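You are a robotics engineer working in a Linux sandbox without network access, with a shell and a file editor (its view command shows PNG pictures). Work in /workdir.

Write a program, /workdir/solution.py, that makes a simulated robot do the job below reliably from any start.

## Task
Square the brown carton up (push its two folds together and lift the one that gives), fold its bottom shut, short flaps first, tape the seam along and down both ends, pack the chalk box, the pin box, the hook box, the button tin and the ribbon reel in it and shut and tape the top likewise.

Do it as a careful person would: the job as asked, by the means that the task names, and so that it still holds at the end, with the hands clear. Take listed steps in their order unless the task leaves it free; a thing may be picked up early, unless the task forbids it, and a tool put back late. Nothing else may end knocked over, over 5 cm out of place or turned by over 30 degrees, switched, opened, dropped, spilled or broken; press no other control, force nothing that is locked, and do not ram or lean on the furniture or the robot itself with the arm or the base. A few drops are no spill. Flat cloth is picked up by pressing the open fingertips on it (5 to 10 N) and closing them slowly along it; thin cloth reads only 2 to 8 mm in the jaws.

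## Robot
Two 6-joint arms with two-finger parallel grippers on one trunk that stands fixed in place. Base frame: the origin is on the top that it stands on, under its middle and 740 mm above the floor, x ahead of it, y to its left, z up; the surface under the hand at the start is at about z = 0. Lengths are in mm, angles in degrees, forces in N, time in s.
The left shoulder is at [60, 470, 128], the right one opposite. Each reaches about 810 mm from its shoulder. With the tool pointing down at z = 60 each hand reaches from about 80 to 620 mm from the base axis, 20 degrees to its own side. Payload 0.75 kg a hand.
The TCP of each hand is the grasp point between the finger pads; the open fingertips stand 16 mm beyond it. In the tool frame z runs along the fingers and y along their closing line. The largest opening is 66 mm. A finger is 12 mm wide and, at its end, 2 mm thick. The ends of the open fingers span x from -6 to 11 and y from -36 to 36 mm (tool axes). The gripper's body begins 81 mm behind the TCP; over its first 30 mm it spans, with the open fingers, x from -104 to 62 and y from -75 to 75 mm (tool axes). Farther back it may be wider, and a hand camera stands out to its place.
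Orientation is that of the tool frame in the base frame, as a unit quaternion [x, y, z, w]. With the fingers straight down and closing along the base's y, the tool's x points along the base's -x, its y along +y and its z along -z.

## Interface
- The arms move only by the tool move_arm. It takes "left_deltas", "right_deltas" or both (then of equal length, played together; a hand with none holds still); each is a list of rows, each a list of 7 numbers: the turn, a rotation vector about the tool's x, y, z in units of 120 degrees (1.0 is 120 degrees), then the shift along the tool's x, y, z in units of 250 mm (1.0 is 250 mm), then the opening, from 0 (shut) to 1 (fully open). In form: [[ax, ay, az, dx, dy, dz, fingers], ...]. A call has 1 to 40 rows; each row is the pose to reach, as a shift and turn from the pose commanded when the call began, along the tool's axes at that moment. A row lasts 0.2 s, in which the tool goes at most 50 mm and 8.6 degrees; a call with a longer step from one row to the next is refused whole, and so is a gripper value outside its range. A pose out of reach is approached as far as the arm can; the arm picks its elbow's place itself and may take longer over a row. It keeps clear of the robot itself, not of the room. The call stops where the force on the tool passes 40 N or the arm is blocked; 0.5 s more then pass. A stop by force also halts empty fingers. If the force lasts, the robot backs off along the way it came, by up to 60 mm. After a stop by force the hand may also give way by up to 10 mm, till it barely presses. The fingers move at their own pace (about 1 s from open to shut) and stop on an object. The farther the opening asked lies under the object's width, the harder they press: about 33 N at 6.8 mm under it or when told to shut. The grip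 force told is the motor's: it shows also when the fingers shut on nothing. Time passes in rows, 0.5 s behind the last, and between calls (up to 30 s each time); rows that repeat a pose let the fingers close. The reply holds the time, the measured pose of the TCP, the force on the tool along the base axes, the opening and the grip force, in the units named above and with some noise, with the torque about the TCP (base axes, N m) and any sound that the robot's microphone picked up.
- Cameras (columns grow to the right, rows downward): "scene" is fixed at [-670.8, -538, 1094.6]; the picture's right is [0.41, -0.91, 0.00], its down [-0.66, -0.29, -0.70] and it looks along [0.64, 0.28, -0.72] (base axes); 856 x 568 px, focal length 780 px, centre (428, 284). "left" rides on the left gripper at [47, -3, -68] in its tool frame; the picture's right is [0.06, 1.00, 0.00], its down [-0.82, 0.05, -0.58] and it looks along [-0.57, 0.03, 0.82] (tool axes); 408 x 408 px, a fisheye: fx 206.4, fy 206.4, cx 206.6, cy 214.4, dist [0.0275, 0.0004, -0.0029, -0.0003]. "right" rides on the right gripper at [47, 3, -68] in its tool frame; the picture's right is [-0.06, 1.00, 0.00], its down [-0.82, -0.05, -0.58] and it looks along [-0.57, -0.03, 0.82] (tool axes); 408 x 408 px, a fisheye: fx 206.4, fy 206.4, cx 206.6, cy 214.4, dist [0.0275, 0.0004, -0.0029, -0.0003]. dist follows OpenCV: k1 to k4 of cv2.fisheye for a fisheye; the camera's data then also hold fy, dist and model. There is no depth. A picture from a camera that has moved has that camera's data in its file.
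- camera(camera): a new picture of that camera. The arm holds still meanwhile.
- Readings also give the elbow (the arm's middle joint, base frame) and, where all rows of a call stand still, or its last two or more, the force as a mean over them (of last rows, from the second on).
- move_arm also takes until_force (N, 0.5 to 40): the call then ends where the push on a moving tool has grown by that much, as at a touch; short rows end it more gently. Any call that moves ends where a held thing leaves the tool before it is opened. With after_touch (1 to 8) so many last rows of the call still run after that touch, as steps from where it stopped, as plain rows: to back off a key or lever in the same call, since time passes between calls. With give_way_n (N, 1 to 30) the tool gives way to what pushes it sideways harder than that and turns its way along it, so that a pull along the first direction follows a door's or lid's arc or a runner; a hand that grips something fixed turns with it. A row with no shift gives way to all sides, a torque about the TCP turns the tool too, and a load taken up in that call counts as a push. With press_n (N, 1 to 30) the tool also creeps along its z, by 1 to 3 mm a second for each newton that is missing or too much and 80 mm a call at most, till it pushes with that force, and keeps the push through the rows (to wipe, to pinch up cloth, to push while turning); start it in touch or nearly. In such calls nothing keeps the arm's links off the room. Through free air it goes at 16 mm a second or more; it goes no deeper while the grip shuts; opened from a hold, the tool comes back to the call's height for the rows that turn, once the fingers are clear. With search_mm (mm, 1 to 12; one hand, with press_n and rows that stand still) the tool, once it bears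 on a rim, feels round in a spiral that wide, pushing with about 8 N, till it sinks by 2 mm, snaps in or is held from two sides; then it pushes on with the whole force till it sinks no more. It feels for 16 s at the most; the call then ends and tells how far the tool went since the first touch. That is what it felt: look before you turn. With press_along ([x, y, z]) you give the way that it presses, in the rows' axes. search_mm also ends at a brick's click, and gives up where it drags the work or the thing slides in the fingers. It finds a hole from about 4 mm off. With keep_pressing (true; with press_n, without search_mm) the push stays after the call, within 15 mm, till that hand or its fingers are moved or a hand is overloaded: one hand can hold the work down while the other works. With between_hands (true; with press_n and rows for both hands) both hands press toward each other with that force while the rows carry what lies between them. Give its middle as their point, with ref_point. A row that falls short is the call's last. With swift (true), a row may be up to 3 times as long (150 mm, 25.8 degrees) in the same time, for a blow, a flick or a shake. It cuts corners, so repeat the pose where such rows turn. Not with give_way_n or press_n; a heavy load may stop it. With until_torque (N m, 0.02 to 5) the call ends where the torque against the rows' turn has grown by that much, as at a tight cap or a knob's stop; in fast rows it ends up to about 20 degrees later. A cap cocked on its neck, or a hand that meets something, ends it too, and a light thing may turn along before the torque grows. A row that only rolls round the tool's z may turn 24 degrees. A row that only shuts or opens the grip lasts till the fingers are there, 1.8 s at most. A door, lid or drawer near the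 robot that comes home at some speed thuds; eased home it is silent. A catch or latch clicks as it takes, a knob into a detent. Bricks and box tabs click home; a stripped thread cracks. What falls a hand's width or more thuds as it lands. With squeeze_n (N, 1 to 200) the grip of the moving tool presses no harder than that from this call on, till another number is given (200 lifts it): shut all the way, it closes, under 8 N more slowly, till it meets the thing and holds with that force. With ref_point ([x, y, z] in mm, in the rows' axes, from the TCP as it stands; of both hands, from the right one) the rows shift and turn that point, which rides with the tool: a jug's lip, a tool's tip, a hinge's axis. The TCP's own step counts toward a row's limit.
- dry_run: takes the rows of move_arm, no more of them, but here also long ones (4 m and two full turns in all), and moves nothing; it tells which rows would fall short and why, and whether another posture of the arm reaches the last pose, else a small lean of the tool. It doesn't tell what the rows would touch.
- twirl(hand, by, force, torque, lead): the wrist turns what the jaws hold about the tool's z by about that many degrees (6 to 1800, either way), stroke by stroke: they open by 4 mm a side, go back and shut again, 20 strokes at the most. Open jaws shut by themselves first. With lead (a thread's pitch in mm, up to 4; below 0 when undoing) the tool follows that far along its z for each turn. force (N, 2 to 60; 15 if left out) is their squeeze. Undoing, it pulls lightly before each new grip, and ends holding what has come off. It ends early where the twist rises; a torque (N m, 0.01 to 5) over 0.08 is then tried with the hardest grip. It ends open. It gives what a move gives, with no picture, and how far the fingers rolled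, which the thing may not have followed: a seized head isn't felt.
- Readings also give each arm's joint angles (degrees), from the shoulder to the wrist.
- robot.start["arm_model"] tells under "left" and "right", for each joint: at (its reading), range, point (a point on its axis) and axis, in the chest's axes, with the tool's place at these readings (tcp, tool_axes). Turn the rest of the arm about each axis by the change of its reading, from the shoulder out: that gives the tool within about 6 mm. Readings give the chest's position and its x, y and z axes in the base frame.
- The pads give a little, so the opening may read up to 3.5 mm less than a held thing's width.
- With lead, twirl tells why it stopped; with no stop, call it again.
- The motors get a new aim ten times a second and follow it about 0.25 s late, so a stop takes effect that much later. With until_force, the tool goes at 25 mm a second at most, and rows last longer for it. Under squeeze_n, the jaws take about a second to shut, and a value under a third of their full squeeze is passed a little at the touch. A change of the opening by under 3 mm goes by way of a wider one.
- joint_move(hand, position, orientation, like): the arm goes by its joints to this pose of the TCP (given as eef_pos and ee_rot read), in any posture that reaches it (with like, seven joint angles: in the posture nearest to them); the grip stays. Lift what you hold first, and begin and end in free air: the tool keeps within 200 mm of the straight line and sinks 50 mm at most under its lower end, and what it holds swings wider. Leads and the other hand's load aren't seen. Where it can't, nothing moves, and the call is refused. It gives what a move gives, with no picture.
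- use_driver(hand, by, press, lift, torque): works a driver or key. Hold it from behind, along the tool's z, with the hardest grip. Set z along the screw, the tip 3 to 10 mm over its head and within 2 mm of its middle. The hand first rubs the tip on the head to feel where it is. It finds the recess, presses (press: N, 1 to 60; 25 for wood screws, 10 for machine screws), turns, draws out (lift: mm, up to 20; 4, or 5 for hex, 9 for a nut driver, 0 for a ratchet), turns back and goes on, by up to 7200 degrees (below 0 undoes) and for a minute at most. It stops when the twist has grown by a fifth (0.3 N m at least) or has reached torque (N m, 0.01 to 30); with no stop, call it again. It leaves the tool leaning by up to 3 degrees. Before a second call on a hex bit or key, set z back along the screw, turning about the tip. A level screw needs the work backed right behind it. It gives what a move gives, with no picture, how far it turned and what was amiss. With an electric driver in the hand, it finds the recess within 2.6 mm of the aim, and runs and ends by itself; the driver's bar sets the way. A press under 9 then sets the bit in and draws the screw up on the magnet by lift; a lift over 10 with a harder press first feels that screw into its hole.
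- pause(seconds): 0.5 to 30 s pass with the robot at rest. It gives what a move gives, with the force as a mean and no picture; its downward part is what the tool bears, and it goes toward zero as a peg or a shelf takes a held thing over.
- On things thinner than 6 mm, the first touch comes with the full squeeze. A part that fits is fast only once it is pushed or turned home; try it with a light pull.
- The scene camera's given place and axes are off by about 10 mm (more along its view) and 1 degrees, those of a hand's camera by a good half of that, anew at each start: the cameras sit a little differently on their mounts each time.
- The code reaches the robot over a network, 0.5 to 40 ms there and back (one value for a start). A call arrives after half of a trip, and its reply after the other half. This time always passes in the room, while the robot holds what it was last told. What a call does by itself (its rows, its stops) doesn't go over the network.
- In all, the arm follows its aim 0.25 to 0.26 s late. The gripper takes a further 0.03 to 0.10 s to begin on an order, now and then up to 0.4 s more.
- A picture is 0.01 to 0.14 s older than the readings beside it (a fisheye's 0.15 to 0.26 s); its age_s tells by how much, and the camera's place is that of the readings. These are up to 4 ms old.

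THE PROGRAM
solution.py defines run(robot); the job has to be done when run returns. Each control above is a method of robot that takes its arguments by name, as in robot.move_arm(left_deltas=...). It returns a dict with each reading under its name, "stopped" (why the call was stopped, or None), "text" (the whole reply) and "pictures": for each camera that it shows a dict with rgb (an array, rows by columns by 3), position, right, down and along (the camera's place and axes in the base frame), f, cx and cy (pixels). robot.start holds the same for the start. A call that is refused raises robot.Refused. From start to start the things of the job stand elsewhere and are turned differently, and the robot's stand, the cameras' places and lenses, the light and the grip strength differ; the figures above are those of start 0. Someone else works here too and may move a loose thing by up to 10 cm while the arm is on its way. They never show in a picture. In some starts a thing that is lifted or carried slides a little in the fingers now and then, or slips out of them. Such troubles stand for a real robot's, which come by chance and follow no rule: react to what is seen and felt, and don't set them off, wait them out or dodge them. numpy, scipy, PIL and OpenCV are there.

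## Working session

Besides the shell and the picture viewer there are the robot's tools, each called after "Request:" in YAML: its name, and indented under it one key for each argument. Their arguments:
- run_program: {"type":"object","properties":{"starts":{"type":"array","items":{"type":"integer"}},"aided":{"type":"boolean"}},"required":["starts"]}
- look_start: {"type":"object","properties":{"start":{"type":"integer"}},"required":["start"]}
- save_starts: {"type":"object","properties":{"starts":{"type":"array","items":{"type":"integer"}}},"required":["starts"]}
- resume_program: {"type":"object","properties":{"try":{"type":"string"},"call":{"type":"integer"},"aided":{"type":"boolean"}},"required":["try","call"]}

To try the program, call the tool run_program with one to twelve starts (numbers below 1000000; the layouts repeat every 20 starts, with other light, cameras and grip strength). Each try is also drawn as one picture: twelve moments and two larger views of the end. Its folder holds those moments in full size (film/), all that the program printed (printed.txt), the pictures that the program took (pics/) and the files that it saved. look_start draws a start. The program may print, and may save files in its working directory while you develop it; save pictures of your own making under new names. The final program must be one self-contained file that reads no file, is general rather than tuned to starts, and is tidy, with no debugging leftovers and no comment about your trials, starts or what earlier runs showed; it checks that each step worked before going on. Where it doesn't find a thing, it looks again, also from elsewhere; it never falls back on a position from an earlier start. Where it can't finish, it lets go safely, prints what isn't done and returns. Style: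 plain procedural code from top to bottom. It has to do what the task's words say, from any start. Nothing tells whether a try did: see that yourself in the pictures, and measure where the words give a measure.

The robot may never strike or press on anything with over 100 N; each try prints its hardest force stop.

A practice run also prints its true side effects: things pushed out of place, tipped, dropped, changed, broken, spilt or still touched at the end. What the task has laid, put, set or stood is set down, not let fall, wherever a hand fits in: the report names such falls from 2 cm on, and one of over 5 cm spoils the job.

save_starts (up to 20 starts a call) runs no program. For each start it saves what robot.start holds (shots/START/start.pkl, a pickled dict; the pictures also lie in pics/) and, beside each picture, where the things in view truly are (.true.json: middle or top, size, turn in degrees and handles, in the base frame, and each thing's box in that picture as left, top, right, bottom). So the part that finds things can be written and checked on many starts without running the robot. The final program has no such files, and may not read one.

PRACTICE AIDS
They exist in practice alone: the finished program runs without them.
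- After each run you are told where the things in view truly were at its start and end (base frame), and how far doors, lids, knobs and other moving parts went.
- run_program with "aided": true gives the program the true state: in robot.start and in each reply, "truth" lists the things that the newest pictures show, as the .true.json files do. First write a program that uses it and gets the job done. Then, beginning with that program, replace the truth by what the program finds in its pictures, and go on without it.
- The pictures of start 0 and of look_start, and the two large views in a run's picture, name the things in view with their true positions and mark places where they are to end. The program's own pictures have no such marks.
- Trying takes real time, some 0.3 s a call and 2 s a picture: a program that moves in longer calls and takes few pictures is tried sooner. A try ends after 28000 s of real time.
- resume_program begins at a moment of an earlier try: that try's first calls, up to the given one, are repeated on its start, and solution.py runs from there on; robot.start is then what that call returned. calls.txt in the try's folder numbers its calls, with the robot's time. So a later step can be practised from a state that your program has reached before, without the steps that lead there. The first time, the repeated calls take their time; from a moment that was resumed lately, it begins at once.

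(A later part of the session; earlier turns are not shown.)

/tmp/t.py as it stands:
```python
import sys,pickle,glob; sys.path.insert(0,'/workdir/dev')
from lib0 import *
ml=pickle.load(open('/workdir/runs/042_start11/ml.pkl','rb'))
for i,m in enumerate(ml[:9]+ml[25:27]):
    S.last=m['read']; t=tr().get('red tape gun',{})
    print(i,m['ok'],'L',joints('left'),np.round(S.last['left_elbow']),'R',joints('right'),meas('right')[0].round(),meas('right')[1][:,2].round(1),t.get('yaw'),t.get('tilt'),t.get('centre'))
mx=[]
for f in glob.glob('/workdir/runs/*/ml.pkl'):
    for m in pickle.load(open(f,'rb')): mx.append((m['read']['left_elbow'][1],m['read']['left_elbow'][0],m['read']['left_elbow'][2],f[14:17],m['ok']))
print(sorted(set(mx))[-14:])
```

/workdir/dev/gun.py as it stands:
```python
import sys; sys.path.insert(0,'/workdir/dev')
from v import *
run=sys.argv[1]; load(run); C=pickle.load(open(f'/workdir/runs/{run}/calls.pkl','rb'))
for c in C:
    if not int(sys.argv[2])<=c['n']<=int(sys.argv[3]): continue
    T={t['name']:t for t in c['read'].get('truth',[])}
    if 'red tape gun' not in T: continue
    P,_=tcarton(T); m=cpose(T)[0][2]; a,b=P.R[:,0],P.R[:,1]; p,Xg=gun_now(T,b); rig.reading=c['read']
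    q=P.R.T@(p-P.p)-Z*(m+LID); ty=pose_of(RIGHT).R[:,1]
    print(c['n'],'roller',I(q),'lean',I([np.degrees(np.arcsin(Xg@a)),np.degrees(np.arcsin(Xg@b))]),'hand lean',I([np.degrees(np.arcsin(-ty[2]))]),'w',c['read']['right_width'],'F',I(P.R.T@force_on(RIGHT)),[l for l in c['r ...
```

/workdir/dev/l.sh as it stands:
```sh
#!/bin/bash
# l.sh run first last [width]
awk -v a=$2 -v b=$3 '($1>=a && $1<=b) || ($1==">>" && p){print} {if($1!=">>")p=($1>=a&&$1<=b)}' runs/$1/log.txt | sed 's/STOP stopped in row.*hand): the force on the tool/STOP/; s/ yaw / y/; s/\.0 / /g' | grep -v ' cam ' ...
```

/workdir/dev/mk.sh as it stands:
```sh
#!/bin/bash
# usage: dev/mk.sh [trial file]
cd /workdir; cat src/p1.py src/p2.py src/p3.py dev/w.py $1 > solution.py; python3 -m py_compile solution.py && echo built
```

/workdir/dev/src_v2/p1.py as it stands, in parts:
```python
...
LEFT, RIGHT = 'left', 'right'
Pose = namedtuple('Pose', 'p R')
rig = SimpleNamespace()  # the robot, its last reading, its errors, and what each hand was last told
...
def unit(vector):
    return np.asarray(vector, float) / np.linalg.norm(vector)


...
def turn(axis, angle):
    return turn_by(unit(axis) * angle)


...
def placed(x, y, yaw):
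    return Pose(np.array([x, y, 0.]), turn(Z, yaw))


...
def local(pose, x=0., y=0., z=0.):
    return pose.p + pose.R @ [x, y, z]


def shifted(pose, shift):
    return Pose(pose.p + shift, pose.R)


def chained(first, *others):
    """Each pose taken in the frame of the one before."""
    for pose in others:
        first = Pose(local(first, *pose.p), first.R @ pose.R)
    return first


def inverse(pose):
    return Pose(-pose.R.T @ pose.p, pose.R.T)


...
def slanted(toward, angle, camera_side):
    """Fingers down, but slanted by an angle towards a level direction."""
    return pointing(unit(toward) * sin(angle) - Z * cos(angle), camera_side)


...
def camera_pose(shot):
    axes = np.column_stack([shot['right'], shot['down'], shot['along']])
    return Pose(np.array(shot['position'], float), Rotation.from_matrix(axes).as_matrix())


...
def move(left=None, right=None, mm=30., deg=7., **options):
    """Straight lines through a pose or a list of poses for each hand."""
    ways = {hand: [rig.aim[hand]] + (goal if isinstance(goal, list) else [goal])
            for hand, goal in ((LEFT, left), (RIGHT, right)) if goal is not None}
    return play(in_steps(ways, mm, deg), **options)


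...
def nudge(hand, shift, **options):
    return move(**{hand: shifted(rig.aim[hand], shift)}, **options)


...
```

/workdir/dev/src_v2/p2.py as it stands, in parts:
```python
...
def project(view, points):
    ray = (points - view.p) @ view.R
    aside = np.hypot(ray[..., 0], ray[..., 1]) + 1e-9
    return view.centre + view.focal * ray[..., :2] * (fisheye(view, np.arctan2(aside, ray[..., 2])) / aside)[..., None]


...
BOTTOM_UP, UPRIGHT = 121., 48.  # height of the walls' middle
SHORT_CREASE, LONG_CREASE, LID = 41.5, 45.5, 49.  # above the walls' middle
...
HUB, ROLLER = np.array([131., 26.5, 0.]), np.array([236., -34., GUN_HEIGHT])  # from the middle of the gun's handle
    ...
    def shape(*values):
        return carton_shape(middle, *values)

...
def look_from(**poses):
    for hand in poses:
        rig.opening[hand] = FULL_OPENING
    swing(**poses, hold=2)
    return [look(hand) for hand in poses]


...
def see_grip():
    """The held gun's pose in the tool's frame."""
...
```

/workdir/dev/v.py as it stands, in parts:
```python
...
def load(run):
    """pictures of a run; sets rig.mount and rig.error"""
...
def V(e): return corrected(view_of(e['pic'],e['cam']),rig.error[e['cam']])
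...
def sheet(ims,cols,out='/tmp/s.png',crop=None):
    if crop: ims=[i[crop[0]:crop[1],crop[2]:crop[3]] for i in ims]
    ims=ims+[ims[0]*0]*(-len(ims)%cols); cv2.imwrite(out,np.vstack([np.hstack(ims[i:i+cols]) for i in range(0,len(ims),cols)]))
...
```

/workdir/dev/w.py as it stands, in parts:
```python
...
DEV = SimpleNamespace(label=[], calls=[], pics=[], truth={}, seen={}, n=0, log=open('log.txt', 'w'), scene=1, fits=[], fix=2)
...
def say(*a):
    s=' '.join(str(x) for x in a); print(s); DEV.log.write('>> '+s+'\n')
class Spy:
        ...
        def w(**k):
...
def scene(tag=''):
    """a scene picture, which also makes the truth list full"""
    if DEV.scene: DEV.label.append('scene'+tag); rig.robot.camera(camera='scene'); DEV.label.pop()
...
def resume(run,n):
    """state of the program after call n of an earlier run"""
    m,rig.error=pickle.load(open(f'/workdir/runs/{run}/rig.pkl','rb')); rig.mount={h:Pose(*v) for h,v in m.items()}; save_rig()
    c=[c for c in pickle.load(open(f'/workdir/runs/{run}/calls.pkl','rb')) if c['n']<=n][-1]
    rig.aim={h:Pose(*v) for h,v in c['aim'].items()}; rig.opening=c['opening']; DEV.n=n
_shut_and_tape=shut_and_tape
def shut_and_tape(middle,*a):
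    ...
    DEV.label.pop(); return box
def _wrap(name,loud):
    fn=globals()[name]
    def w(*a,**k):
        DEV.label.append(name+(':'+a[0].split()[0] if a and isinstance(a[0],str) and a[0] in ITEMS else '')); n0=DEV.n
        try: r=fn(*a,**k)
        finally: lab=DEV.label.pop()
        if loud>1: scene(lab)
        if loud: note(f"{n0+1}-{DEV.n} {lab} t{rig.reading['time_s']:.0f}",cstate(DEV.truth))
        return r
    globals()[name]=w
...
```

View /workdir/runs/062_start27/film.png

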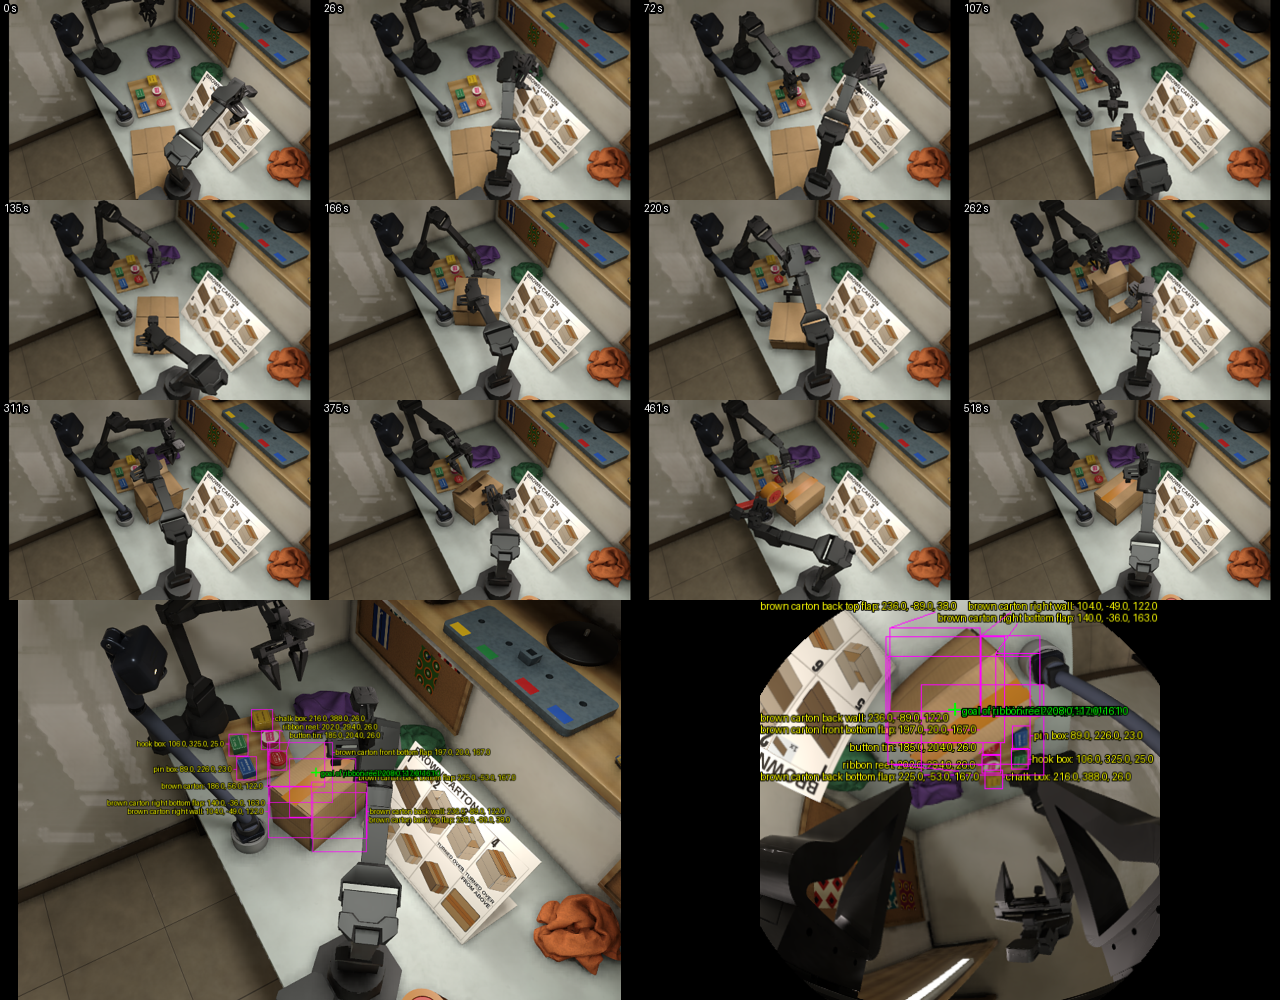

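```bash
cd /workdir && python3 - <<'E'
import sys; sys.path.insert(0,'dev')
from v import *
ims=[]
for r in ('062_start27','062_start38'):
    E=load(r)
    for e in E[-3:]:
        im=e['pic']['rgb'][:,:,::-1]
        T=e['truth']; b=np.array([t['box'] for n,t in T.items() if n.startswith('brown') and 'box' in t]) if any('box' in t for t in T.values()) else None
        if e['cam']=='scene':
            c=camera_pose(e['pic']); q=(np.array([200,-20,130])-c.p)@c.R; u=np.array([e['pic']['cx'],e['pic']['cy']])+e['pic']['f']*q[:2]/q[2]; h=int(e['pic']['f']*170/q[2])
        else:
            u=project(V(e),np.array([200,-20,140.])); h=110
        x,y=u.astype(int); im=cv2.copyMakeBorder(im,300,300,300,300,0)[y+300-h:y+300+h,x+300-h:x+300+h]
        im=cv2.resize(im,(520,520),interpolation=cv2.INTER_CUBIC); im=(255*(im/255.)**0.7).astype(np.uint8); ims.append(im)
sheet(ims,3)
E
```

```text
(no output)
```

View /tmp/s.png

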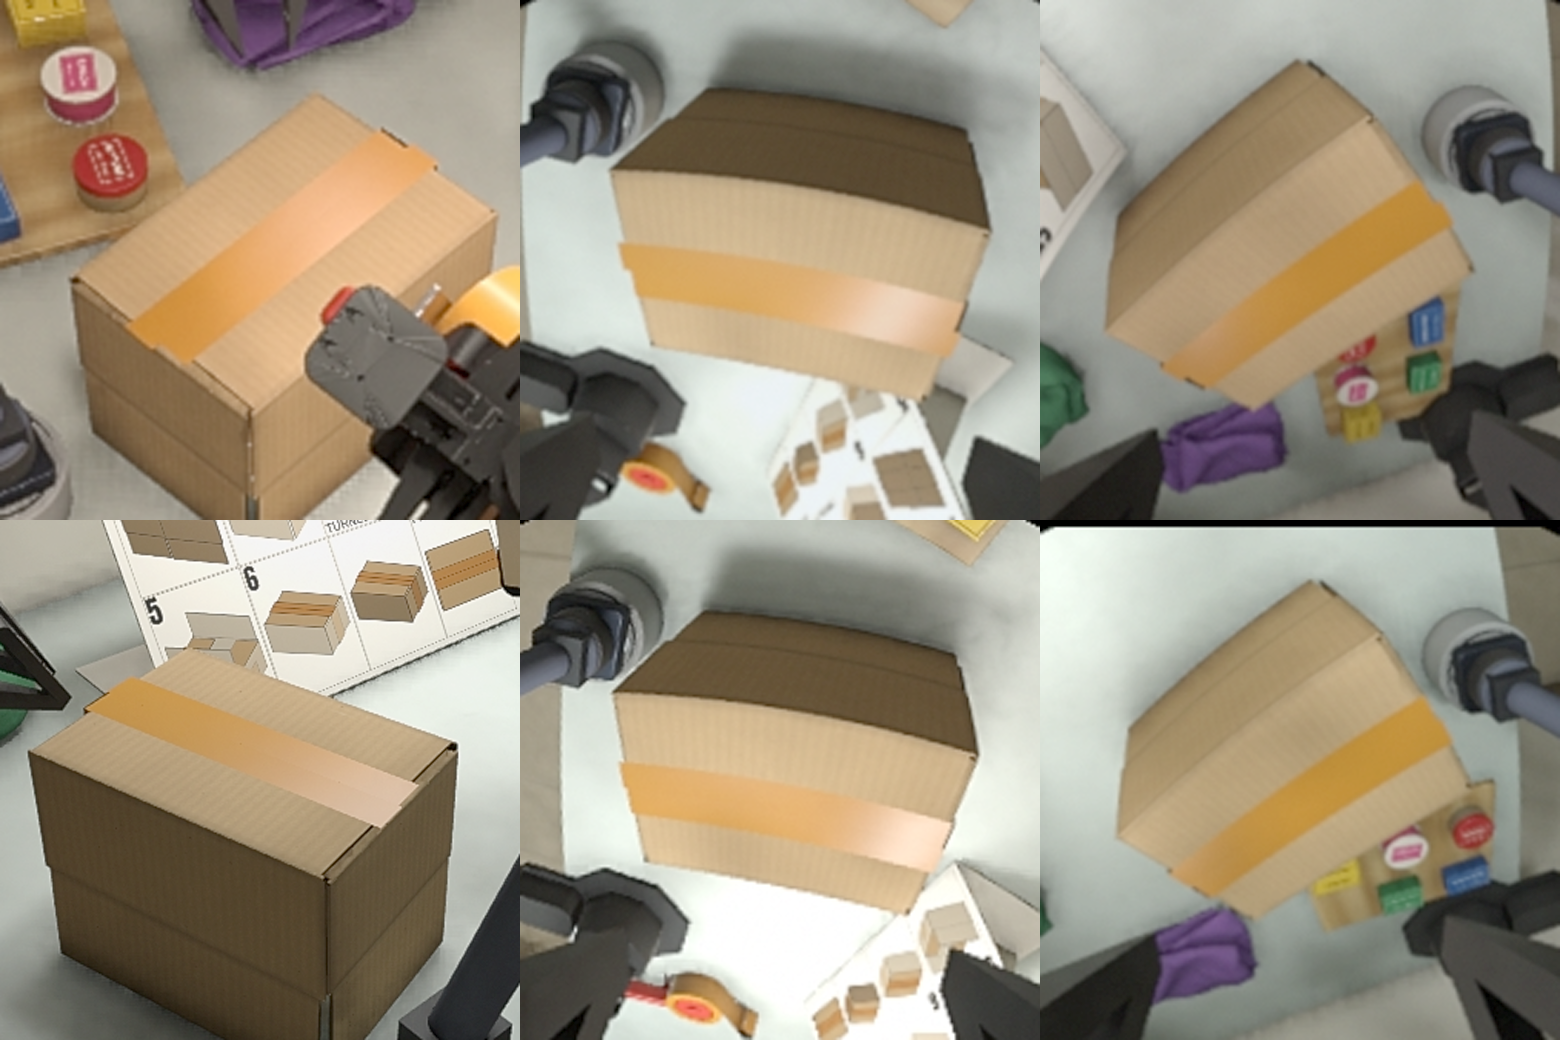

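```bash
cd /workdir && dev/l.sh 062_start38 236 266 190 | grep -v '^>>' ; python3 dev/gun.py 062_start38 236 266; cat dev/t.py | head -50
```

```text
236 tape_seam t406 r 139,-659,290 e -3,-1,-9 F 0,0,-5 w22 | c 204,-19,121 y15 v 0,0,-100 bB=90 fB=90 lB=92 lW=91 rB=93  
237 tape_seam t414 r 246,-270,467 e 8,-2,-7 F 2,1,-1 w22 | c 204,-19,121 y15 v 0,0,-100 bB=90 fB=90 lB=92 lW=91 rB=93  
238 tape_seam t415 r 210,-248,489 e 8,-1,-8 F 2,0,-2 w22 | c 204,-19,121 y15 v 0,0,-100 bB=90 fB=90 lB=92 lW=91 rB=93  
239 tape_seam t419 r 349,20,295 e 4,-3,-17 F -4,-3,-6 w22 | c 204,-19,121 y15 v 0,0,-100 bB=90 fB=90 lB=92 lW=91 rB=93  
240 tape_seam t420 r 348,21,308 e 3,-1,-4 F -4,-3,-6 w22 | c 204,-19,121 y15 v 0,0,-100 bB=90 fB=90 lB=92 lW=91 rB=93  
242 tape_seam t429 r 209,-14,368 e 4,-1,25 F 4,1,14 w22 | c 204,-19,121 y15 v 0,0,-100 bB=90 fB=90 lB=92 lW=91 rB=93  heard: rip, rip, rip, rip
243 tape_seam t430 r 209,-14,367 e 4,-1,25 F 3,3,14 w22 | c 204,-19,121 y15 v 0,0,-100 bB=90 fB=90 lB=92 lW=91 rB=93  
244 tape_seam t434 l 174,44,200 e 1,-1,1 F 1,-1,1 w30 | c 206,-25,121 y15 v 0,0,-100 bB=90 fB=90 fT=-4 lB=93 lW=91 rB=93  
245 tape_seam t435 l 173,45,197 e 0,0,-2 F 1,-1,0 w30 | c 206,-25,121 y15 v 0,0,-100 bB=90 fB=90 fT=-4 lB=93 lW=91 rB=93  
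246 tape_seam t437 l 174,40,185 e 1,-5,23 F -1,3,19 w30 | c 207,-30,121 y15 v 0,0,-100 bB=90 fB=90 fT=-8 lB=93 lW=91 rB=93  
247 tape_seam t445 r -25,-76,302 e 1,-1,2 F -1,1,2 w22 | c 207,-30,121 y15 v 0,0,-100 bB=90 fB=90 fT=-8 lB=93 lW=91 rB=93  heard: rip, rip, rip, rip, rip
249 tape_seam t448 r -36,-82,300 e 4,-2,-2 F 4,-2,-1 w22 | c 207,-30,121 y15 v 0,0,-100 bB=90 fB=90 fT=-8 lB=92 lW=91 rB=93  heard: rip
250 tape_seam t450 r -39,-80,292 e 1,0,10 F -1,0,6 w22 | c 207,-31,121 y15 v 0,0,-100 bB=90 fB=90 fT=-8 lB=92 lW=91 rB=93  
252 tape_seam t453 r -48,-85,296 e 0,-4,-6 F 2,-2,-5 w22 | c 207,-31,121 y15 v 0,0,-100 bB=90 fB=90 fT=-8 lB=92 lW=91 rB=93  
253 tape_seam t455 r -46,-84,280 e 1,-3,-2 F -1,-1,-3 w22 | c 207,-31,121 y15 v 0,0,-100 bB=90 fB=90 fT=-8 lB=92 lW=91 rB=93  
255 tape_seam t459 r -24,-74,252 e -15,-3,0 F -5,-1,-1 w23 | c 207,-31,121 y15 v 0,0,-100 bB=90 fB=90 fT=-8 lB=92 lW=91 rB=93  
256 tape_seam t461 r -18,-71,253 e -21,-3,-10 F -8,-1,-3 w23 | c 207,-31,121 y15 v 0,0,-100 bB=90 fB=90 fT=-8 lB=92 lW=91 rB=93  
257 tape_seam t462 r -10,-68,262 e -23,-3,-9 F -9,-2,-2 w23 | c 207,-31,121 y15 v 0,0,-100 bB=90 fB=90 fT=-8 lB=92 lW=91 rB=92  
258 tape_seam t463 r -2,-65,271 e -25,-3,-7 F -10,-3,-2 w23 | c 208,-31,121 y14 v 0,0,-100 bB=90 fB=90 fT=-8 lB=92 lW=91 rB=92  
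259 tape_seam t464 r 7,-62,280 e -27,-2,-5 F -10,-2,0 w23 | c 208,-31,121 y15 v 0,0,-100 bB=90 fB=90 fT=-8 lB=92 lW=91 rB=92  
260 tape_seam t465 r 18,-58,288 e -27,-2,-1 F -10,-2,2 w23 | c 208,-31,121 y15 v 0,0,-100 bB=90 fB=90 fT=-8 lB=92 lW=91 rB=92  
261 tape_seam t466 r 29,-55,296 e -28,-2,1 F -9,-3,1 w23 | c 208,-31,121 y15 v 0,0,-100 bB=90 fB=90 fT=-8 lB=92 lW=91 rB=92  
262 tape_seam t468 r 13,-79,288 e 1,2,-6 F -1,4,-4 w22 | c 208,-31,121 y15 v 0,0,-100 bB=90 fB=90 fT=-9 lB=91 lW=91 rB=92  heard: snap
263 tape_seam t470 r 29,-148,373 e -2,0,-11 F 0,1,-5 w22 | c 208,-31,121 y15 v 0,0,-100 bB=90 fB=90 fT=-9 lB=91 lW=91 rB=92  
264 tape_seam t472 l 253,87,240 e 0,2,-12 F -1,1,-1 w30 | c 205,-22,122 y15 v 0,0,-100 bB=90 fB=90 lB=91 lW=91 rB=92  
265 tape_seam t474 r 135,-283,398 e 4,-5,-6 F 0,0,-6 w22 | c 205,-22,122 y15 v 0,0,-100 bB=90 fB=90 lB=91 lW=91 rB=92  
236 roller -57.3 -567.4  42.4 lean  75.4   8.9 hand lean   1.1 w 21.8 F  -0.2   0.3  -5.3 []
237 roller  -8.5 -290.2 112.5 lean  15.4 -10.1 hand lean  16.9 w 21.8 F   1.8   0.7  -1.4 []
238 roller   3.3 -227.5 139.0 lean  27.8  -0.5 hand lean  27.5 w 21.8 F   1.9  -0.5  -2.0 []
239 roller 150.1  -5.7 -62.6 lean  10.5  -0.9 hand lean  10.1 w 21.8 F  -4.6  -1.5  -6.4 []
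240 roller 154.1   0.8 -50.4 lean  11.7   0.7 hand lean  10.8 w 21.8 F  -4.4  -2.4  -5.9 []
242 roller  20.2  11.5   9.2 lean  14.5   3.7 hand lean  13.7 w 21.8 F   3.7   0.5  14.1 ['heard: rip, rip, rip, rip']
243 roller  19.2  11.8   9.2 lean  14.5   3.7 hand lean  13.9 w 21.8 F   3.7   2.2  14.0 []
244 roller  19.1  12.3   8.9 lean  14.7   1.8 hand lean  13.7 w 21.8 F   3.2   1.1  13.3 []
245 roller  19.1  12.3   8.9 lean  14.7   1.8 hand lean  13.7 w 21.8 F   1.4   0.8  12.6 []
246 roller  18.4  14.1   7.9 lean  14.4   0.7 hand lean  13.7 w 21.8 F   1.6  -0.8  11.7 []
247 roller -93.7  10.1   9.9 lean  60.1  -0.3 hand lean  56.8 w 21.9 F  -1.0   0.9   1.6 ['heard: rip, rip, rip, rip, rip']
249 roller -104.1   8.1   8.8 lean  60.7  -0.3 hand lean  57.8 w 21.9 F   3.3  -2.6  -1.2 ['heard: rip']
250 roller -100.0  14.2   9.4 lean  63.8   0.7 hand lean  60.5 w 22.0 F  -1.2  -0.1   5.7 []
252 roller -125.8  11.1  -5.7 lean  56.2   0.7 hand lean  55.6 w 21.6 F   1.3  -2.3  -4.6 []
253 roller -125.7  10.8 -23.3 lean  55.3   0.2 hand lean  55.0 w 21.6 F  -1.2  -0.7  -2.6 []
255 roller -125.6  20.0 -73.4 lean  45.1   2.0 hand lean  52.0 w 23.1 F  -5.3   0.8  -1.3 []
256 roller -127.5  17.7 -78.3 lean  41.9   0.7 hand lean  48.7 w 23.1 F  -7.9   1.2  -3.3 []
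257 roller -132.7  18.2 -75.9 lean  37.5   0.8 hand lean  44.1 w 23.1 F  -9.0   0.4  -1.5 []
258 roller -137.2  19.9 -73.0 lean  33.3   1.0 hand lean  39.7 w 23.1 F -10.6   0.1  -1.6 []
259 roller -142.3  20.7 -70.8 lean  28.4   0.7 hand lean  35.3 w 23.1 F -10.5   0.8  -0.1 []
260 roller -145.0  19.6 -65.5 lean  24.0   0.3 hand lean  30.7 w 23.1 F -10.5   0.9   1.6 []
261 roller -146.8  21.3 -61.5 lean  20.0   0.6 hand lean  26.6 w 23.1 F  -9.5  -0.4   1.1 []
262 roller -142.2   2.9 -63.4 lean  28.0   0.7 hand lean  30.3 w 22.0 F   0.2   3.8  -4.1 ['heard: snap']
263 roller -145.6 -69.8  21.5 lean  27.9   0.0 hand lean  30.6 w 22.0 F  -0.1   1.4  -5.4 []
264 roller -145.6 -80.1  21.9 lean  27.9   0.0 hand lean  30.5 w 22.0 F   0.3   0.4  -6.0 []
265 roller -80.8 -237.9  45.1 lean  26.6   0.3 hand lean  29.6 w 21.9 F   0.3  -0.2  -6.4 []
def wall(): return DEV.truth.get('brown carton left wall',{}).get('now',-1)
def attempt(sleeve,height,slant,turning,force):
    u, v = sleeve.R[:, 0], sleeve.R[:, 1]
    left = tips_at(local(sleeve, -126, -12), slanted(u, 42, -v))
    right = tips_at(local(sleeve, 283, -12, 0), slanted(u, slant, u))
    rig.opening.update(left=0, right=0)
    swing(left=shifted(left, Z * 100), right=shifted(right, Z * 100))
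    move(left=shifted(left, Z * 25), right=shifted(right, Z * 25))
    settle(LEFT, RIGHT)
    touch(LEFT, -Z, 45); touch(RIGHT, -Z, 45)
    left = Pose(left.p + Z * (pose_of(LEFT).p[2] - 4 - left.p[2]), left.R)
    right = Pose(right.p + Z * (pose_of(RIGHT).p[2] + height - right.p[2]), right.R)
    move(left=left, right=right, hold=1)
    settle(RIGHT)
    idle=force_on(RIGHT)
    squeeze_folds(u, right, force-2)
    out=[f'z{pose_of(RIGHT).p[2]-right.p[2]+height:.1f} w{wall():.0f}']; path=[]
    span0=np.linalg.norm(tips_of(RIGHT)-tips_of(LEFT))
    for k in range(14):
        line=tips_of(RIGHT)-tips_of(LEFT); along=unit(line); up=np.cross(along,v); tilt=np.degrees(np.arcsin(along[2]))
        push=(force_on(RIGHT)-idle)@along
        out.append(f'{tilt:.0f}/{push:.0f}N/{np.linalg.norm(line)-span0:.0f}')
        if wall()>8 or push<10: out.append(f'OPEN {wall():.0f}'); break
        path.append(Pose(pose_of(RIGHT).p,rig.aim[RIGHT].R))
        R=slanted(u,slant+turning*tilt,u); tip=local(rig.aim[RIGHT],z=16)+up*13-along*np.clip(force-push,-4,4)*0.7
        move(right=tips_at(tip,R),mm=7)
    say('try',height,slant,turning,force,*out)
    if path: move(right=[shifted(p,-u*3) for p in path[::-1]],mm=10)
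    move(left=Pose(pose_of(LEFT).p-u*5+Z*3,left.R),right=shifted(right,u*5),mm=10,hold=2)
    move(left=shifted(left,Z*100-u*30),right=shifted(right,Z*80),hold=2)
def see_sleeve(near,angles,sure=True):
    look_from(right=viewpoint(RIGHT,local(near,60),310,0,0,-X))
    return tsleeve(seen_now(1))
def flatten(s):
    p=tips_at(local(s,120,0,13),slanted(s.R[:,0],5,s.R[:,0])); rig.opening[RIGHT]=0
    swing(right=shifted(p,Z*70)); move(right=shifted(p,Z*15)); move(right=shifted(p,-Z*8),mm=5,hold=1); wait(8); move(right=shifted(p,Z*70))
def trial():
    resume('057_start7',83)
    s,w=tsleeve(DEV.truth)
    for k,a in enumerate(((8.5,-4,0,25),(10.5,-4,0,25),(6.5,-4,0,25),(3,-4,0,25),(9.5,-12,0,25))):
        if k:
            s,w=see_sleeve(s,[2]); flatten(s); s,w=see_sleeve(s,[2]); s=bring_sleeve(s); s,w=see_sleeve(s,[2])
        say('sleeve',_I(s.p),round(yaw_of(s)),w)
        attempt(s,*a)
```

```bash
cd /workdir && python3 - <<'E'
import re
s=open('dev/w.py').read()
a=s.index("_shut_and_tape=shut_and_tape"); b=s.index("def _wrap(")
s=s[:a]+'''def look_ends(box,middle):
    DEV.label.append('ends')
    try:
        for P in (Pose(local(box,185,95,middle+90),slanted(-Y,10,unit(Y+0.5*X))),):
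            look_from(left=P); nudge(LEFT,Z*40+Y*80-X*60)
    except Trouble as x: say('ends',x)
    DEV.label.pop()
_shut_and_tape=shut_and_tape
def shut_and_tape(middle,*a):
    box=_shut_and_tape(middle,*a)
    if DEV.scene: look_ends(box,middle)
    return box
'''+s[b:]
open('dev/w.py','w').write(s)
E
cat > dev/t.py <<'E'
def trial():
    resume('062_start38',246)
    box=placed(207,-30,15); middle=BOTTOM_UP
    a,b=box.R[:,0],box.R[:,1]
    grip=see_grip()
    def at(along,height,lean,side=-6):
        roller = Pose(local(box, along, side, middle + LID + height), turn(b, -lean) @ np.column_stack([-Z, a, -b]))
        return chained(roller, inverse(Pose(local(grip, *ROLLER), grip.R)))
    def step(*s):
        move(right=[at(*x) for x in s],mm=5,deg=2.5,hold=1); scene()
    scene()
    step((-40,-15,20)); step((-80,-18,36)); step((-100,-18,50)); step((-112,-18,55)); step((-120,-18,55)); step((-124,-18,55)); step((-124,-24,55))
    step((-112,-26,55)); step((-100,-30,55)); step((-92,-38,55)); step((-90,-50,55))
    for lean in (50,46,42,38):
        step((-90,-50,lean))
    step((-110,-50,38)); step((-130,-50,38)); step((-150,-50,38))
    nudge(RIGHT, Z * 90 - b * 70, mm=15); scene()
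    lifted = shifted(rig.aim[LEFT], Z * 40)
    move(left=[lifted, shifted(lifted, Z * 50 + X * 80 + Y * 40)]); scene()
    look_ends(box,middle)
E
dev/mk.sh dev/t.py
```

```text
built
```

Request:
resume_program:
  try: "062_start38"
  call: 246
  aided: true

```text
start 38: the program ran to its end; ended at 480 s after 45 calls; force stops 0; side effects: pk goods was pushed out of place; tape gun is still touched; picture: runs/063_start38/film.png
truly, at the start (base frame, mm): brown carton middle [186.0, -181.0, 2.0], turned -107.0 degrees; chalk box middle [356.0, 6.0, 26.0], turned 175.0 degrees; brown carton inside top [148.0, -169.0, 79.0], turned -107.0 degrees; pin box middle [178.0, 109.0, 23.0], turned -178.0 degrees; hook box middle [278.0, 107.0, 25.0], turned 178.0 degrees; button tin middle [170.0, 12.0, 26.0], turned 178.0 degrees; ribbon reel middle [262.0, 7.0, 26.0], turned 168.0 degrees; trimmings board middle [265.0, 57.0, 6.0], turned 178.0 degrees; brown carton left top flap middle [273.0, -170.0, 8.0], turned to 0.0 degrees (shut 90.0, open 0.0); brown carton left wall middle [196.0, -147.0, 8.0], turned to 2.0 degrees (shut 90.0, open 0.0); brown carton front top flap middle [266.0, -205.0, 2.0], turned to 0.0 degrees (shut 90.0, open 0.0); carton leaflet middle [502.0, -334.0, 133.0], turned -93.0 degrees; green t-shirt middle [633.0, 4.0, 29.0]; purple shorts middle [465.0, 284.0, 22.0]; brown carton back top flap middle [223.0, -349.0, 11.0], turned to 0.0 degrees (shut 90.0, open 0.0); brown carton left bottom flap middle [120.0, -124.0, 8.0], turned to 0.0 degrees (shut 90.0, open 0.0)
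truly, at the end (base frame, mm): brown carton middle [182.0, 51.0, 122.0], turned -165.0 degrees; chalk box middle [220.0, 209.0, 26.0], turned 171.0 degrees; brown carton inside top [201.0, -23.0, 161.0], turned -165.0 degrees; hook box middle [150.0, 314.0, 25.0], turned 174.0 degrees; button tin middle [35.0, 227.0, 26.0], turned 175.0 degrees; ribbon reel middle [127.0, 216.0, 26.0], turned 164.0 degrees; red tape gun middle [34.0, -162.0, 343.0], turned 2.0 degrees; brown carton left bottom flap middle [276.0, -6.0, 163.0], turned to 90.2 degrees (shut 90.0, open 0.0); brown carton left wall middle [313.0, 5.0, 122.0], turned to 92.2 degrees (shut 90.0, open 0.0); brown carton front bottom flap middle [192.0, 14.0, 167.0], turned to 90.3 degrees (shut 90.0, open 0.0); brown carton left top flap middle [313.0, 5.0, 42.0], turned to 0.0 degrees (shut 90.0, open 0.0); brown carton back bottom flap middle [217.0, -59.0, 167.0], turned to 90.3 degrees (shut 90.0, open 0.0); brown carton front top flap middle [182.0, 51.0, 38.0], turned to -0.8 degrees (shut 90.0, open 0.0); brown carton right bottom flap middle [133.0, -40.0, 163.0], turned to 90.3 degrees (shut 90.0, open 0.0); purple shorts middle [465.0, 284.0, 22.0]; brown carton right wall middle [96.0, -51.0, 122.0], turned to 92.2 degrees (shut 90.0, open 0.0)
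truly, parts that move: brown carton left top flap turns from 90 (shut) to 0 (open) degrees: 0 at the start, 0 to 0 on the way, 0 at the end; brown carton left wall turns from 90 (shut) to 0 (open) degrees: 2 at the start, 2 to 135 on the way, 92.2 at the end; brown carton front top flap turns from 90 (shut) to 0 (open) degrees: 0 at the start, -7.4 to 3.4 on the way, -0.8 at the end; brown carton back top flap turns from 90 (shut) to 0 (open) degrees: 0 at the start, -2.2 to 1.8 on the way, 1.1 at the end; brown carton left bottom flap turns from 90 (shut) to 0 (open) degrees: 0 at the start, 0 to 148.4 on the way, 90.2 at the end; brown carton back wall turns from 90 (shut) to 0 (open) degrees: 178 at the start, 45 to 178 on the way, 87.8 at the end; brown carton front bottom flap turns from 90 (shut) to 0 (open) degrees: 0 at the start, -67.2 to 90.4 on the way, 90.3 at the end; brown carton back bottom flap turns from 90 (shut) to 0 (open) degrees: 0 at the start, -68.5 to 90.4 on the way, 90.3 at the end
```

```bash
cd /workdir && python3 dev/gun.py 063_start38 246 300; cat > dev/sc.py <<'E'
import sys; sys.path.insert(0,'/workdir/dev')
from v import *
# sc.py run x y z half cols size first last
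run=sys.argv[1]; p=np.array([float(x) for x in sys.argv[2:5]]); half=float(sys.argv[5]); cols=int(sys.argv[6]); size=int(sys.argv[7]); a,b=int(sys.argv[8]),int(sys.argv[9]); cams=sys.argv[10] if len(sys.argv)>10 else 'scene'
ims=[]
for e in load(run):
    if not a<=e['n']<=b or e['cam'] not in cams: continue
    im=e['pic']['rgb'][:,:,::-1]
    if e['cam']=='scene':
        c=camera_pose(e['pic']); q=(p-c.p)@c.R; u=np.array([e['pic']['cx'],e['pic']['cy']])+e['pic']['f']*q[:2]/q[2]; h=int(e['pic']['f']*half/q[2])
    else:
        w=V(e); u=project(w,p); h=min(200,int(206*np.arctan(half/np.linalg.norm(p-w.p))))
    x,y=np.clip(u.astype(int),0,[im.shape[1],im.shape[0]]); im=cv2.copyMakeBorder(im,400,400,400,400,0)[y+400-h:y+400+h,x+400-h:x+400+h]
    im=cv2.resize(im,(size,size),interpolation=cv2.INTER_CUBIC); im=(255*(im/255.)**0.65).astype(np.uint8)
    cv2.putText(im,f"{e['n']} {e['cam'][0]} {e['label'][-14:]}",(4,16),0,0.5,(0,255,255),1); ims.append(im)
sheet(ims,cols)
E
python3 dev/sc.py 063_start38 95 -60 150 95 5 320 246 300
```

```text
249 roller -10.6  -0.3   9.3 lean  28.4   2.7 hand lean  25.6 w 21.9 F   1.9   1.3  11.0 ['heard: rip, rip']
251 roller -46.6  -1.3   8.8 lean  46.5   1.2 hand lean  41.4 w 22.7 F   2.1   1.9   6.1 ['heard: rip, rip']
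253 roller -76.0  -1.6   9.2 lean  59.3   0.9 hand lean  53.9 w 22.7 F   0.5  -0.4   3.3 ['heard: rip, rip']
255 roller -89.3  -3.6   9.4 lean  64.5   0.4 hand lean  58.9 w 22.7 F   2.0  -0.4   3.0 []
257 roller -94.2  -3.7   8.4 lean  65.0   0.4 hand lean  59.8 w 22.7 F   1.4  -1.3   2.6 ['heard: rip']
259 roller -97.2  -2.3   9.6 lean  65.7   0.9 hand lean  60.1 w 22.7 F   1.6  -1.5   1.0 []
261 roller -97.4  -3.0   9.0 lean  65.8   0.2 hand lean  60.2 w 22.7 F   0.8  -0.2   4.8 []
263 roller -90.0  -0.2   9.1 lean  66.9   0.2 hand lean  60.3 w 22.5 F  -2.3   1.8   4.8 ['heard: rip']
265 roller -76.6  -0.4   8.2 lean  67.5   0.2 hand lean  60.5 w 23.0 F  -2.3   1.7   5.7 []
267 roller -65.3   1.6   9.4 lean  70.0   0.5 hand lean  62.0 w 23.4 F  -1.9   1.5   6.1 ['heard: rip']
269 roller -57.5   0.5  10.8 lean  73.1   0.5 hand lean  63.2 w 24.0 F  -1.8   0.8   8.1 []
271 roller -47.0  -0.4  11.0 lean  71.3  -0.0 hand lean  58.1 w 25.5 F  -1.3   0.2   6.6 ['heard: rip']
273 roller -40.7  -2.3  10.7 lean  68.2  -0.4 hand lean  54.3 w 25.7 F  -0.7   1.7   6.4 []
275 roller -37.7  -1.1   9.3 lean  64.4  -0.1 hand lean  50.2 w 26.4 F  -0.0   1.8   6.5 []
277 roller -33.9  -1.4   9.9 lean  61.4   0.0 hand lean  46.5 w 26.4 F  -1.9   1.4   8.3 []
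279 roller -45.8  -3.3  10.4 lean  62.1  -0.1 hand lean  47.0 w 26.4 F   2.0  -0.3   6.3 []
281 roller -64.4  -4.0  10.3 lean  62.7  -0.1 hand lean  47.4 w 26.4 F   2.5  -0.2   5.9 []
283 roller -83.1  -5.5   9.7 lean  63.4  -0.8 hand lean  47.6 w 26.7 F   2.0  -1.3   6.3 []
285 roller -152.8 -97.8  28.8 lean  37.7  -7.8 hand lean  38.2 w 21.6 F   0.9   0.7  -6.0 ['heard: snap']
287 roller -154.9 -105.5  28.3 lean  37.3  -7.8 hand lean  38.0 w 21.6 F  -0.5   1.7  -4.8 []
289 roller -155.5 -104.4  29.3 lean  37.2  -8.0 hand lean  38.0 w 21.6 F   0.4   0.4  -5.0 []
291 roller -154.7 -108.2  29.3 lean  37.1  -8.2 hand lean  38.0 w 21.6 F   0.2   0.8  -4.7 []
```

View /tmp/s.png

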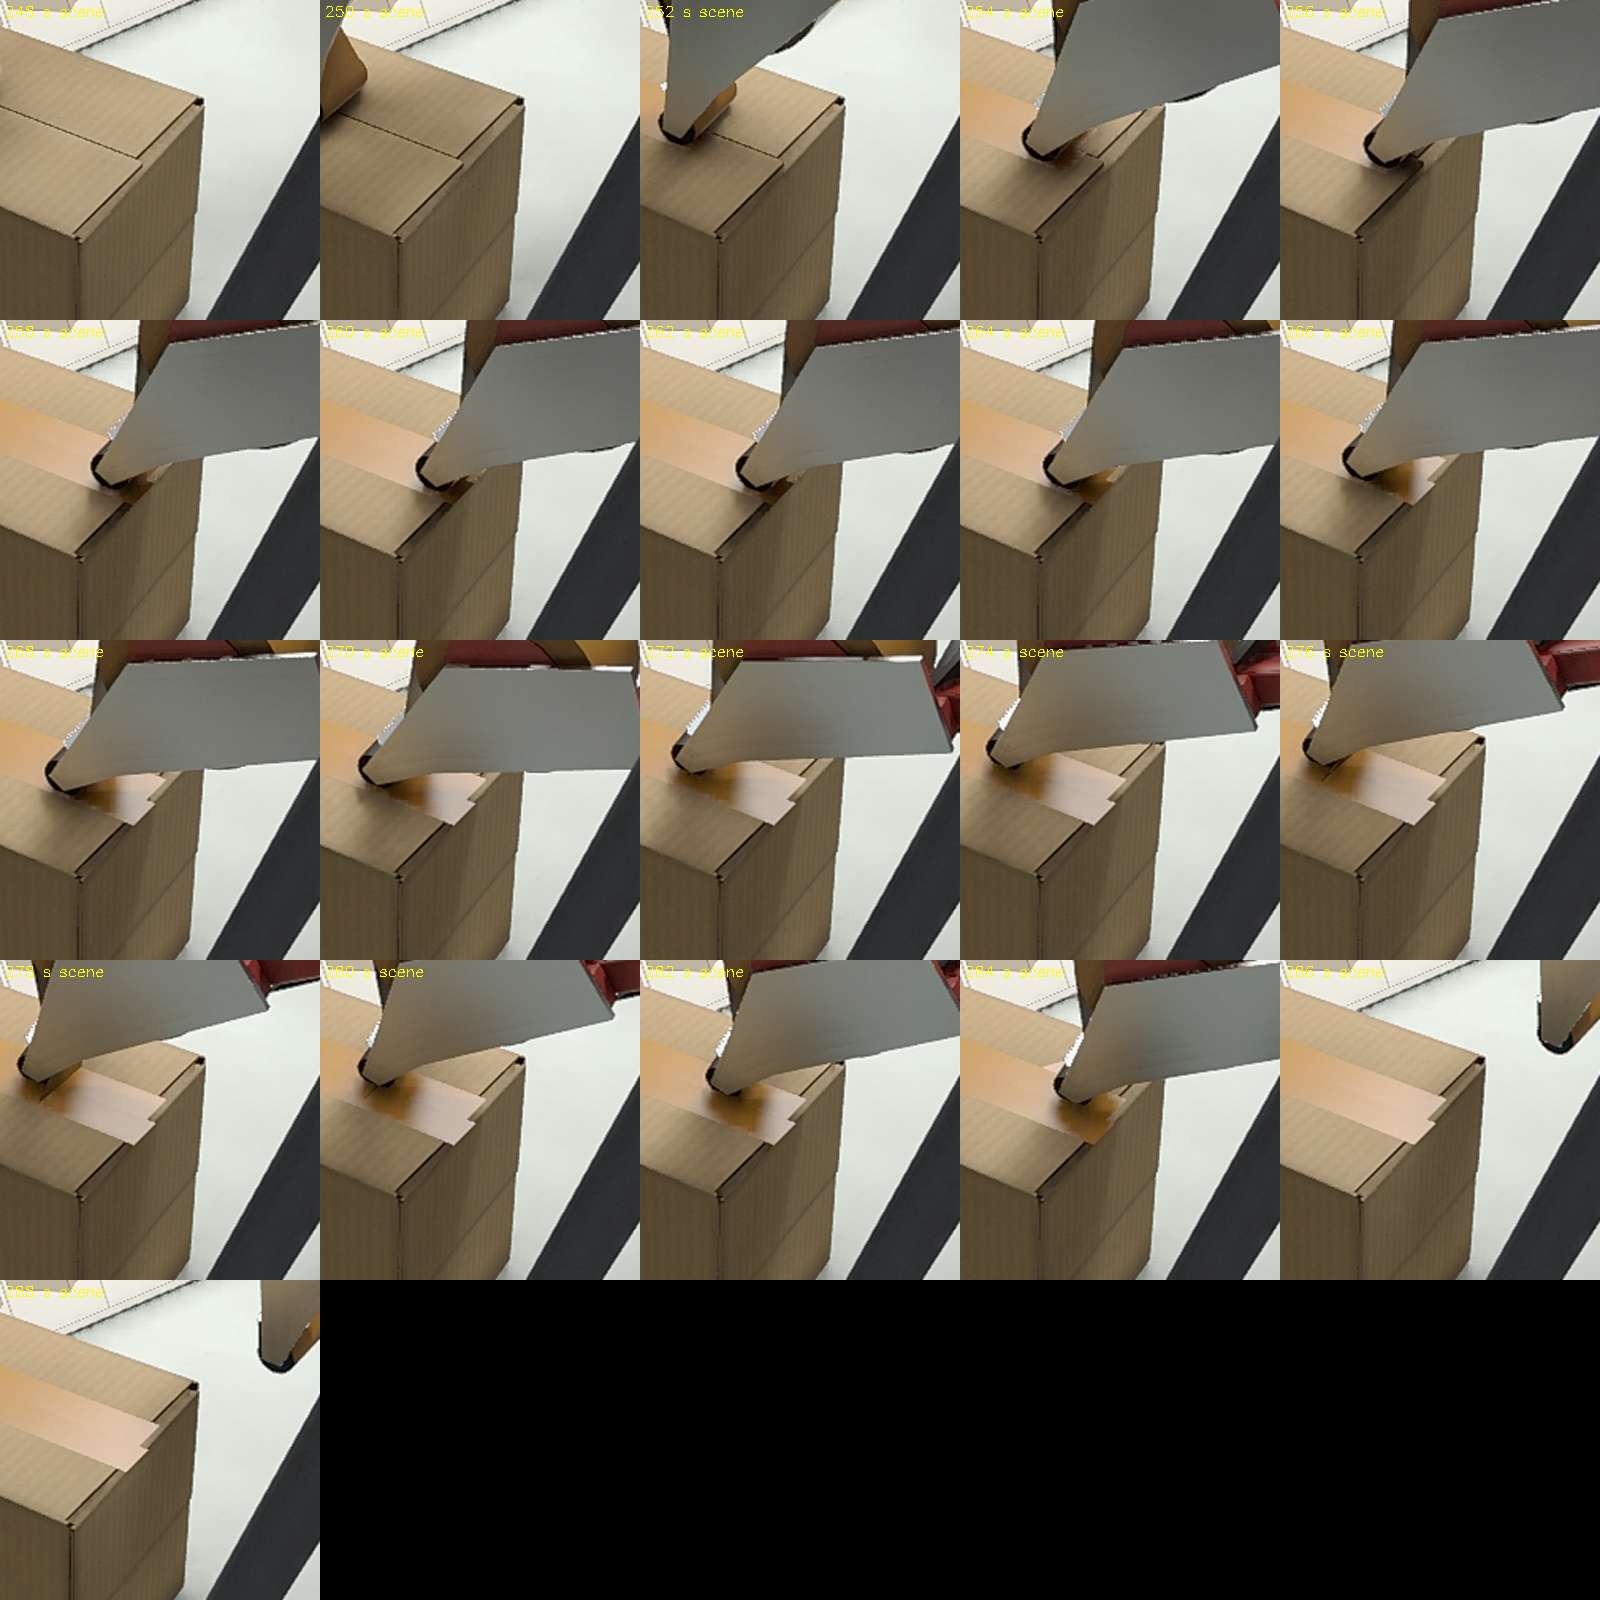

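```bash
cd /workdir && python3 dev/sc.py 063_start38 310 0 130 130 2 700 246 300 left,right
```

```text
(no output)
```

View /tmp/s.png

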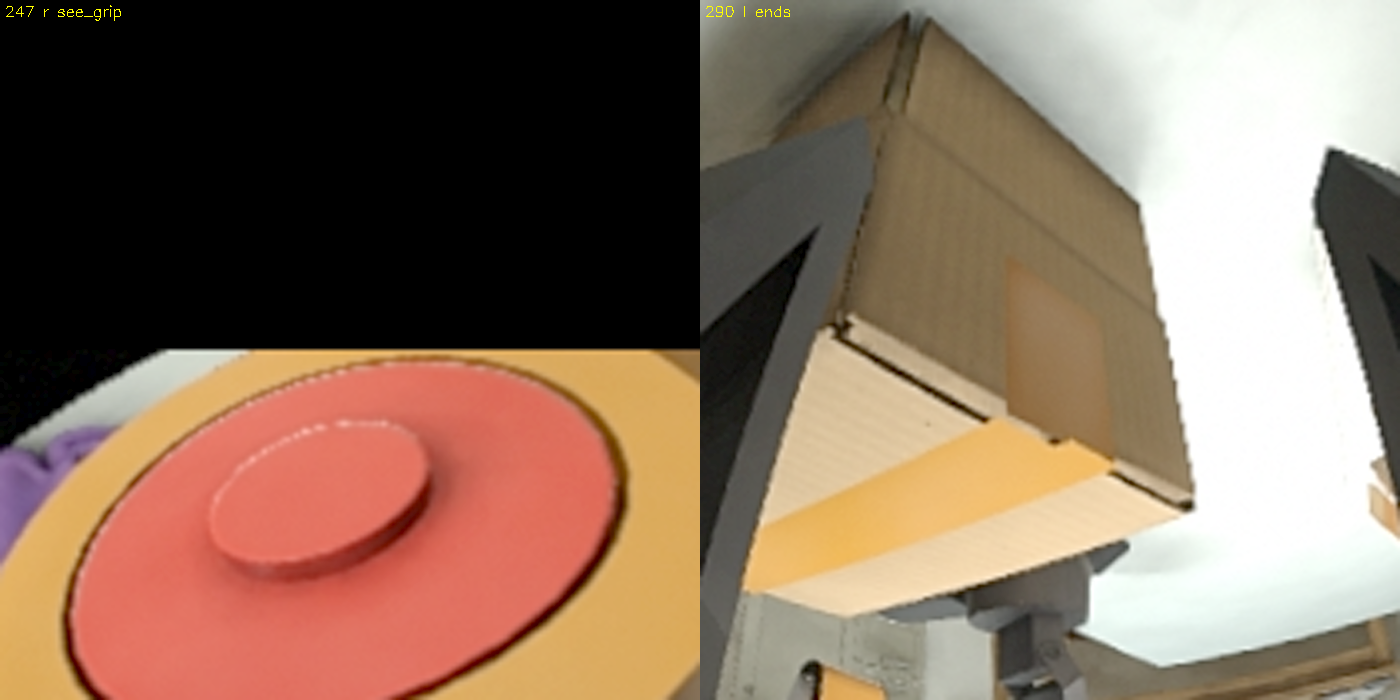

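```bash
cd /workdir
cat > dev/t.py <<'E'
def trial():
    resume('062_start38',246)
    box=placed(207,-30,15); middle=BOTTOM_UP
    a,b=box.R[:,0],box.R[:,1]
    grip=see_grip()
    def at(along,height,lean,side=-6):
        roller = Pose(local(box, along, side, middle + LID + height), turn(b, -lean) @ np.column_stack([-Z, a, -b]))
        return chained(roller, inverse(Pose(local(grip, *ROLLER), grip.R)))
    def step(*s,pic=1):
        move(right=[at(*x) for x in s],mm=5,deg=2.5,hold=1)
        if pic: scene()
    step((-40,-15,20),(-80,-15,36),(-100,-10,50),(-108,-2,55),pic=0)
    step((-126,0,55)); step((-136,0,55)); step((-136,-20,55))
    step((-122,-18,55)); step((-112,-12,55)); step((-104,-6,55)); step((-96,0,55)); step((-88,4,55)); step((-88,-6,55)); step((-88,-16,55)); step((-88,-26,55))
    for lean in (50,46,42):
        step((-88,-26,lean))
    step((-110,-30,42)); step((-130,-30,42)); step((-150,-30,42))
    nudge(RIGHT, Z * 90 - b * 70, mm=15); scene()
    lifted = shifted(rig.aim[LEFT], Z * 40)
    move(left=[lifted, shifted(lifted, Z * 50 + X * 80 + Y * 40)]); scene()
E
dev/mk.sh dev/t.py
```

```text
built
```

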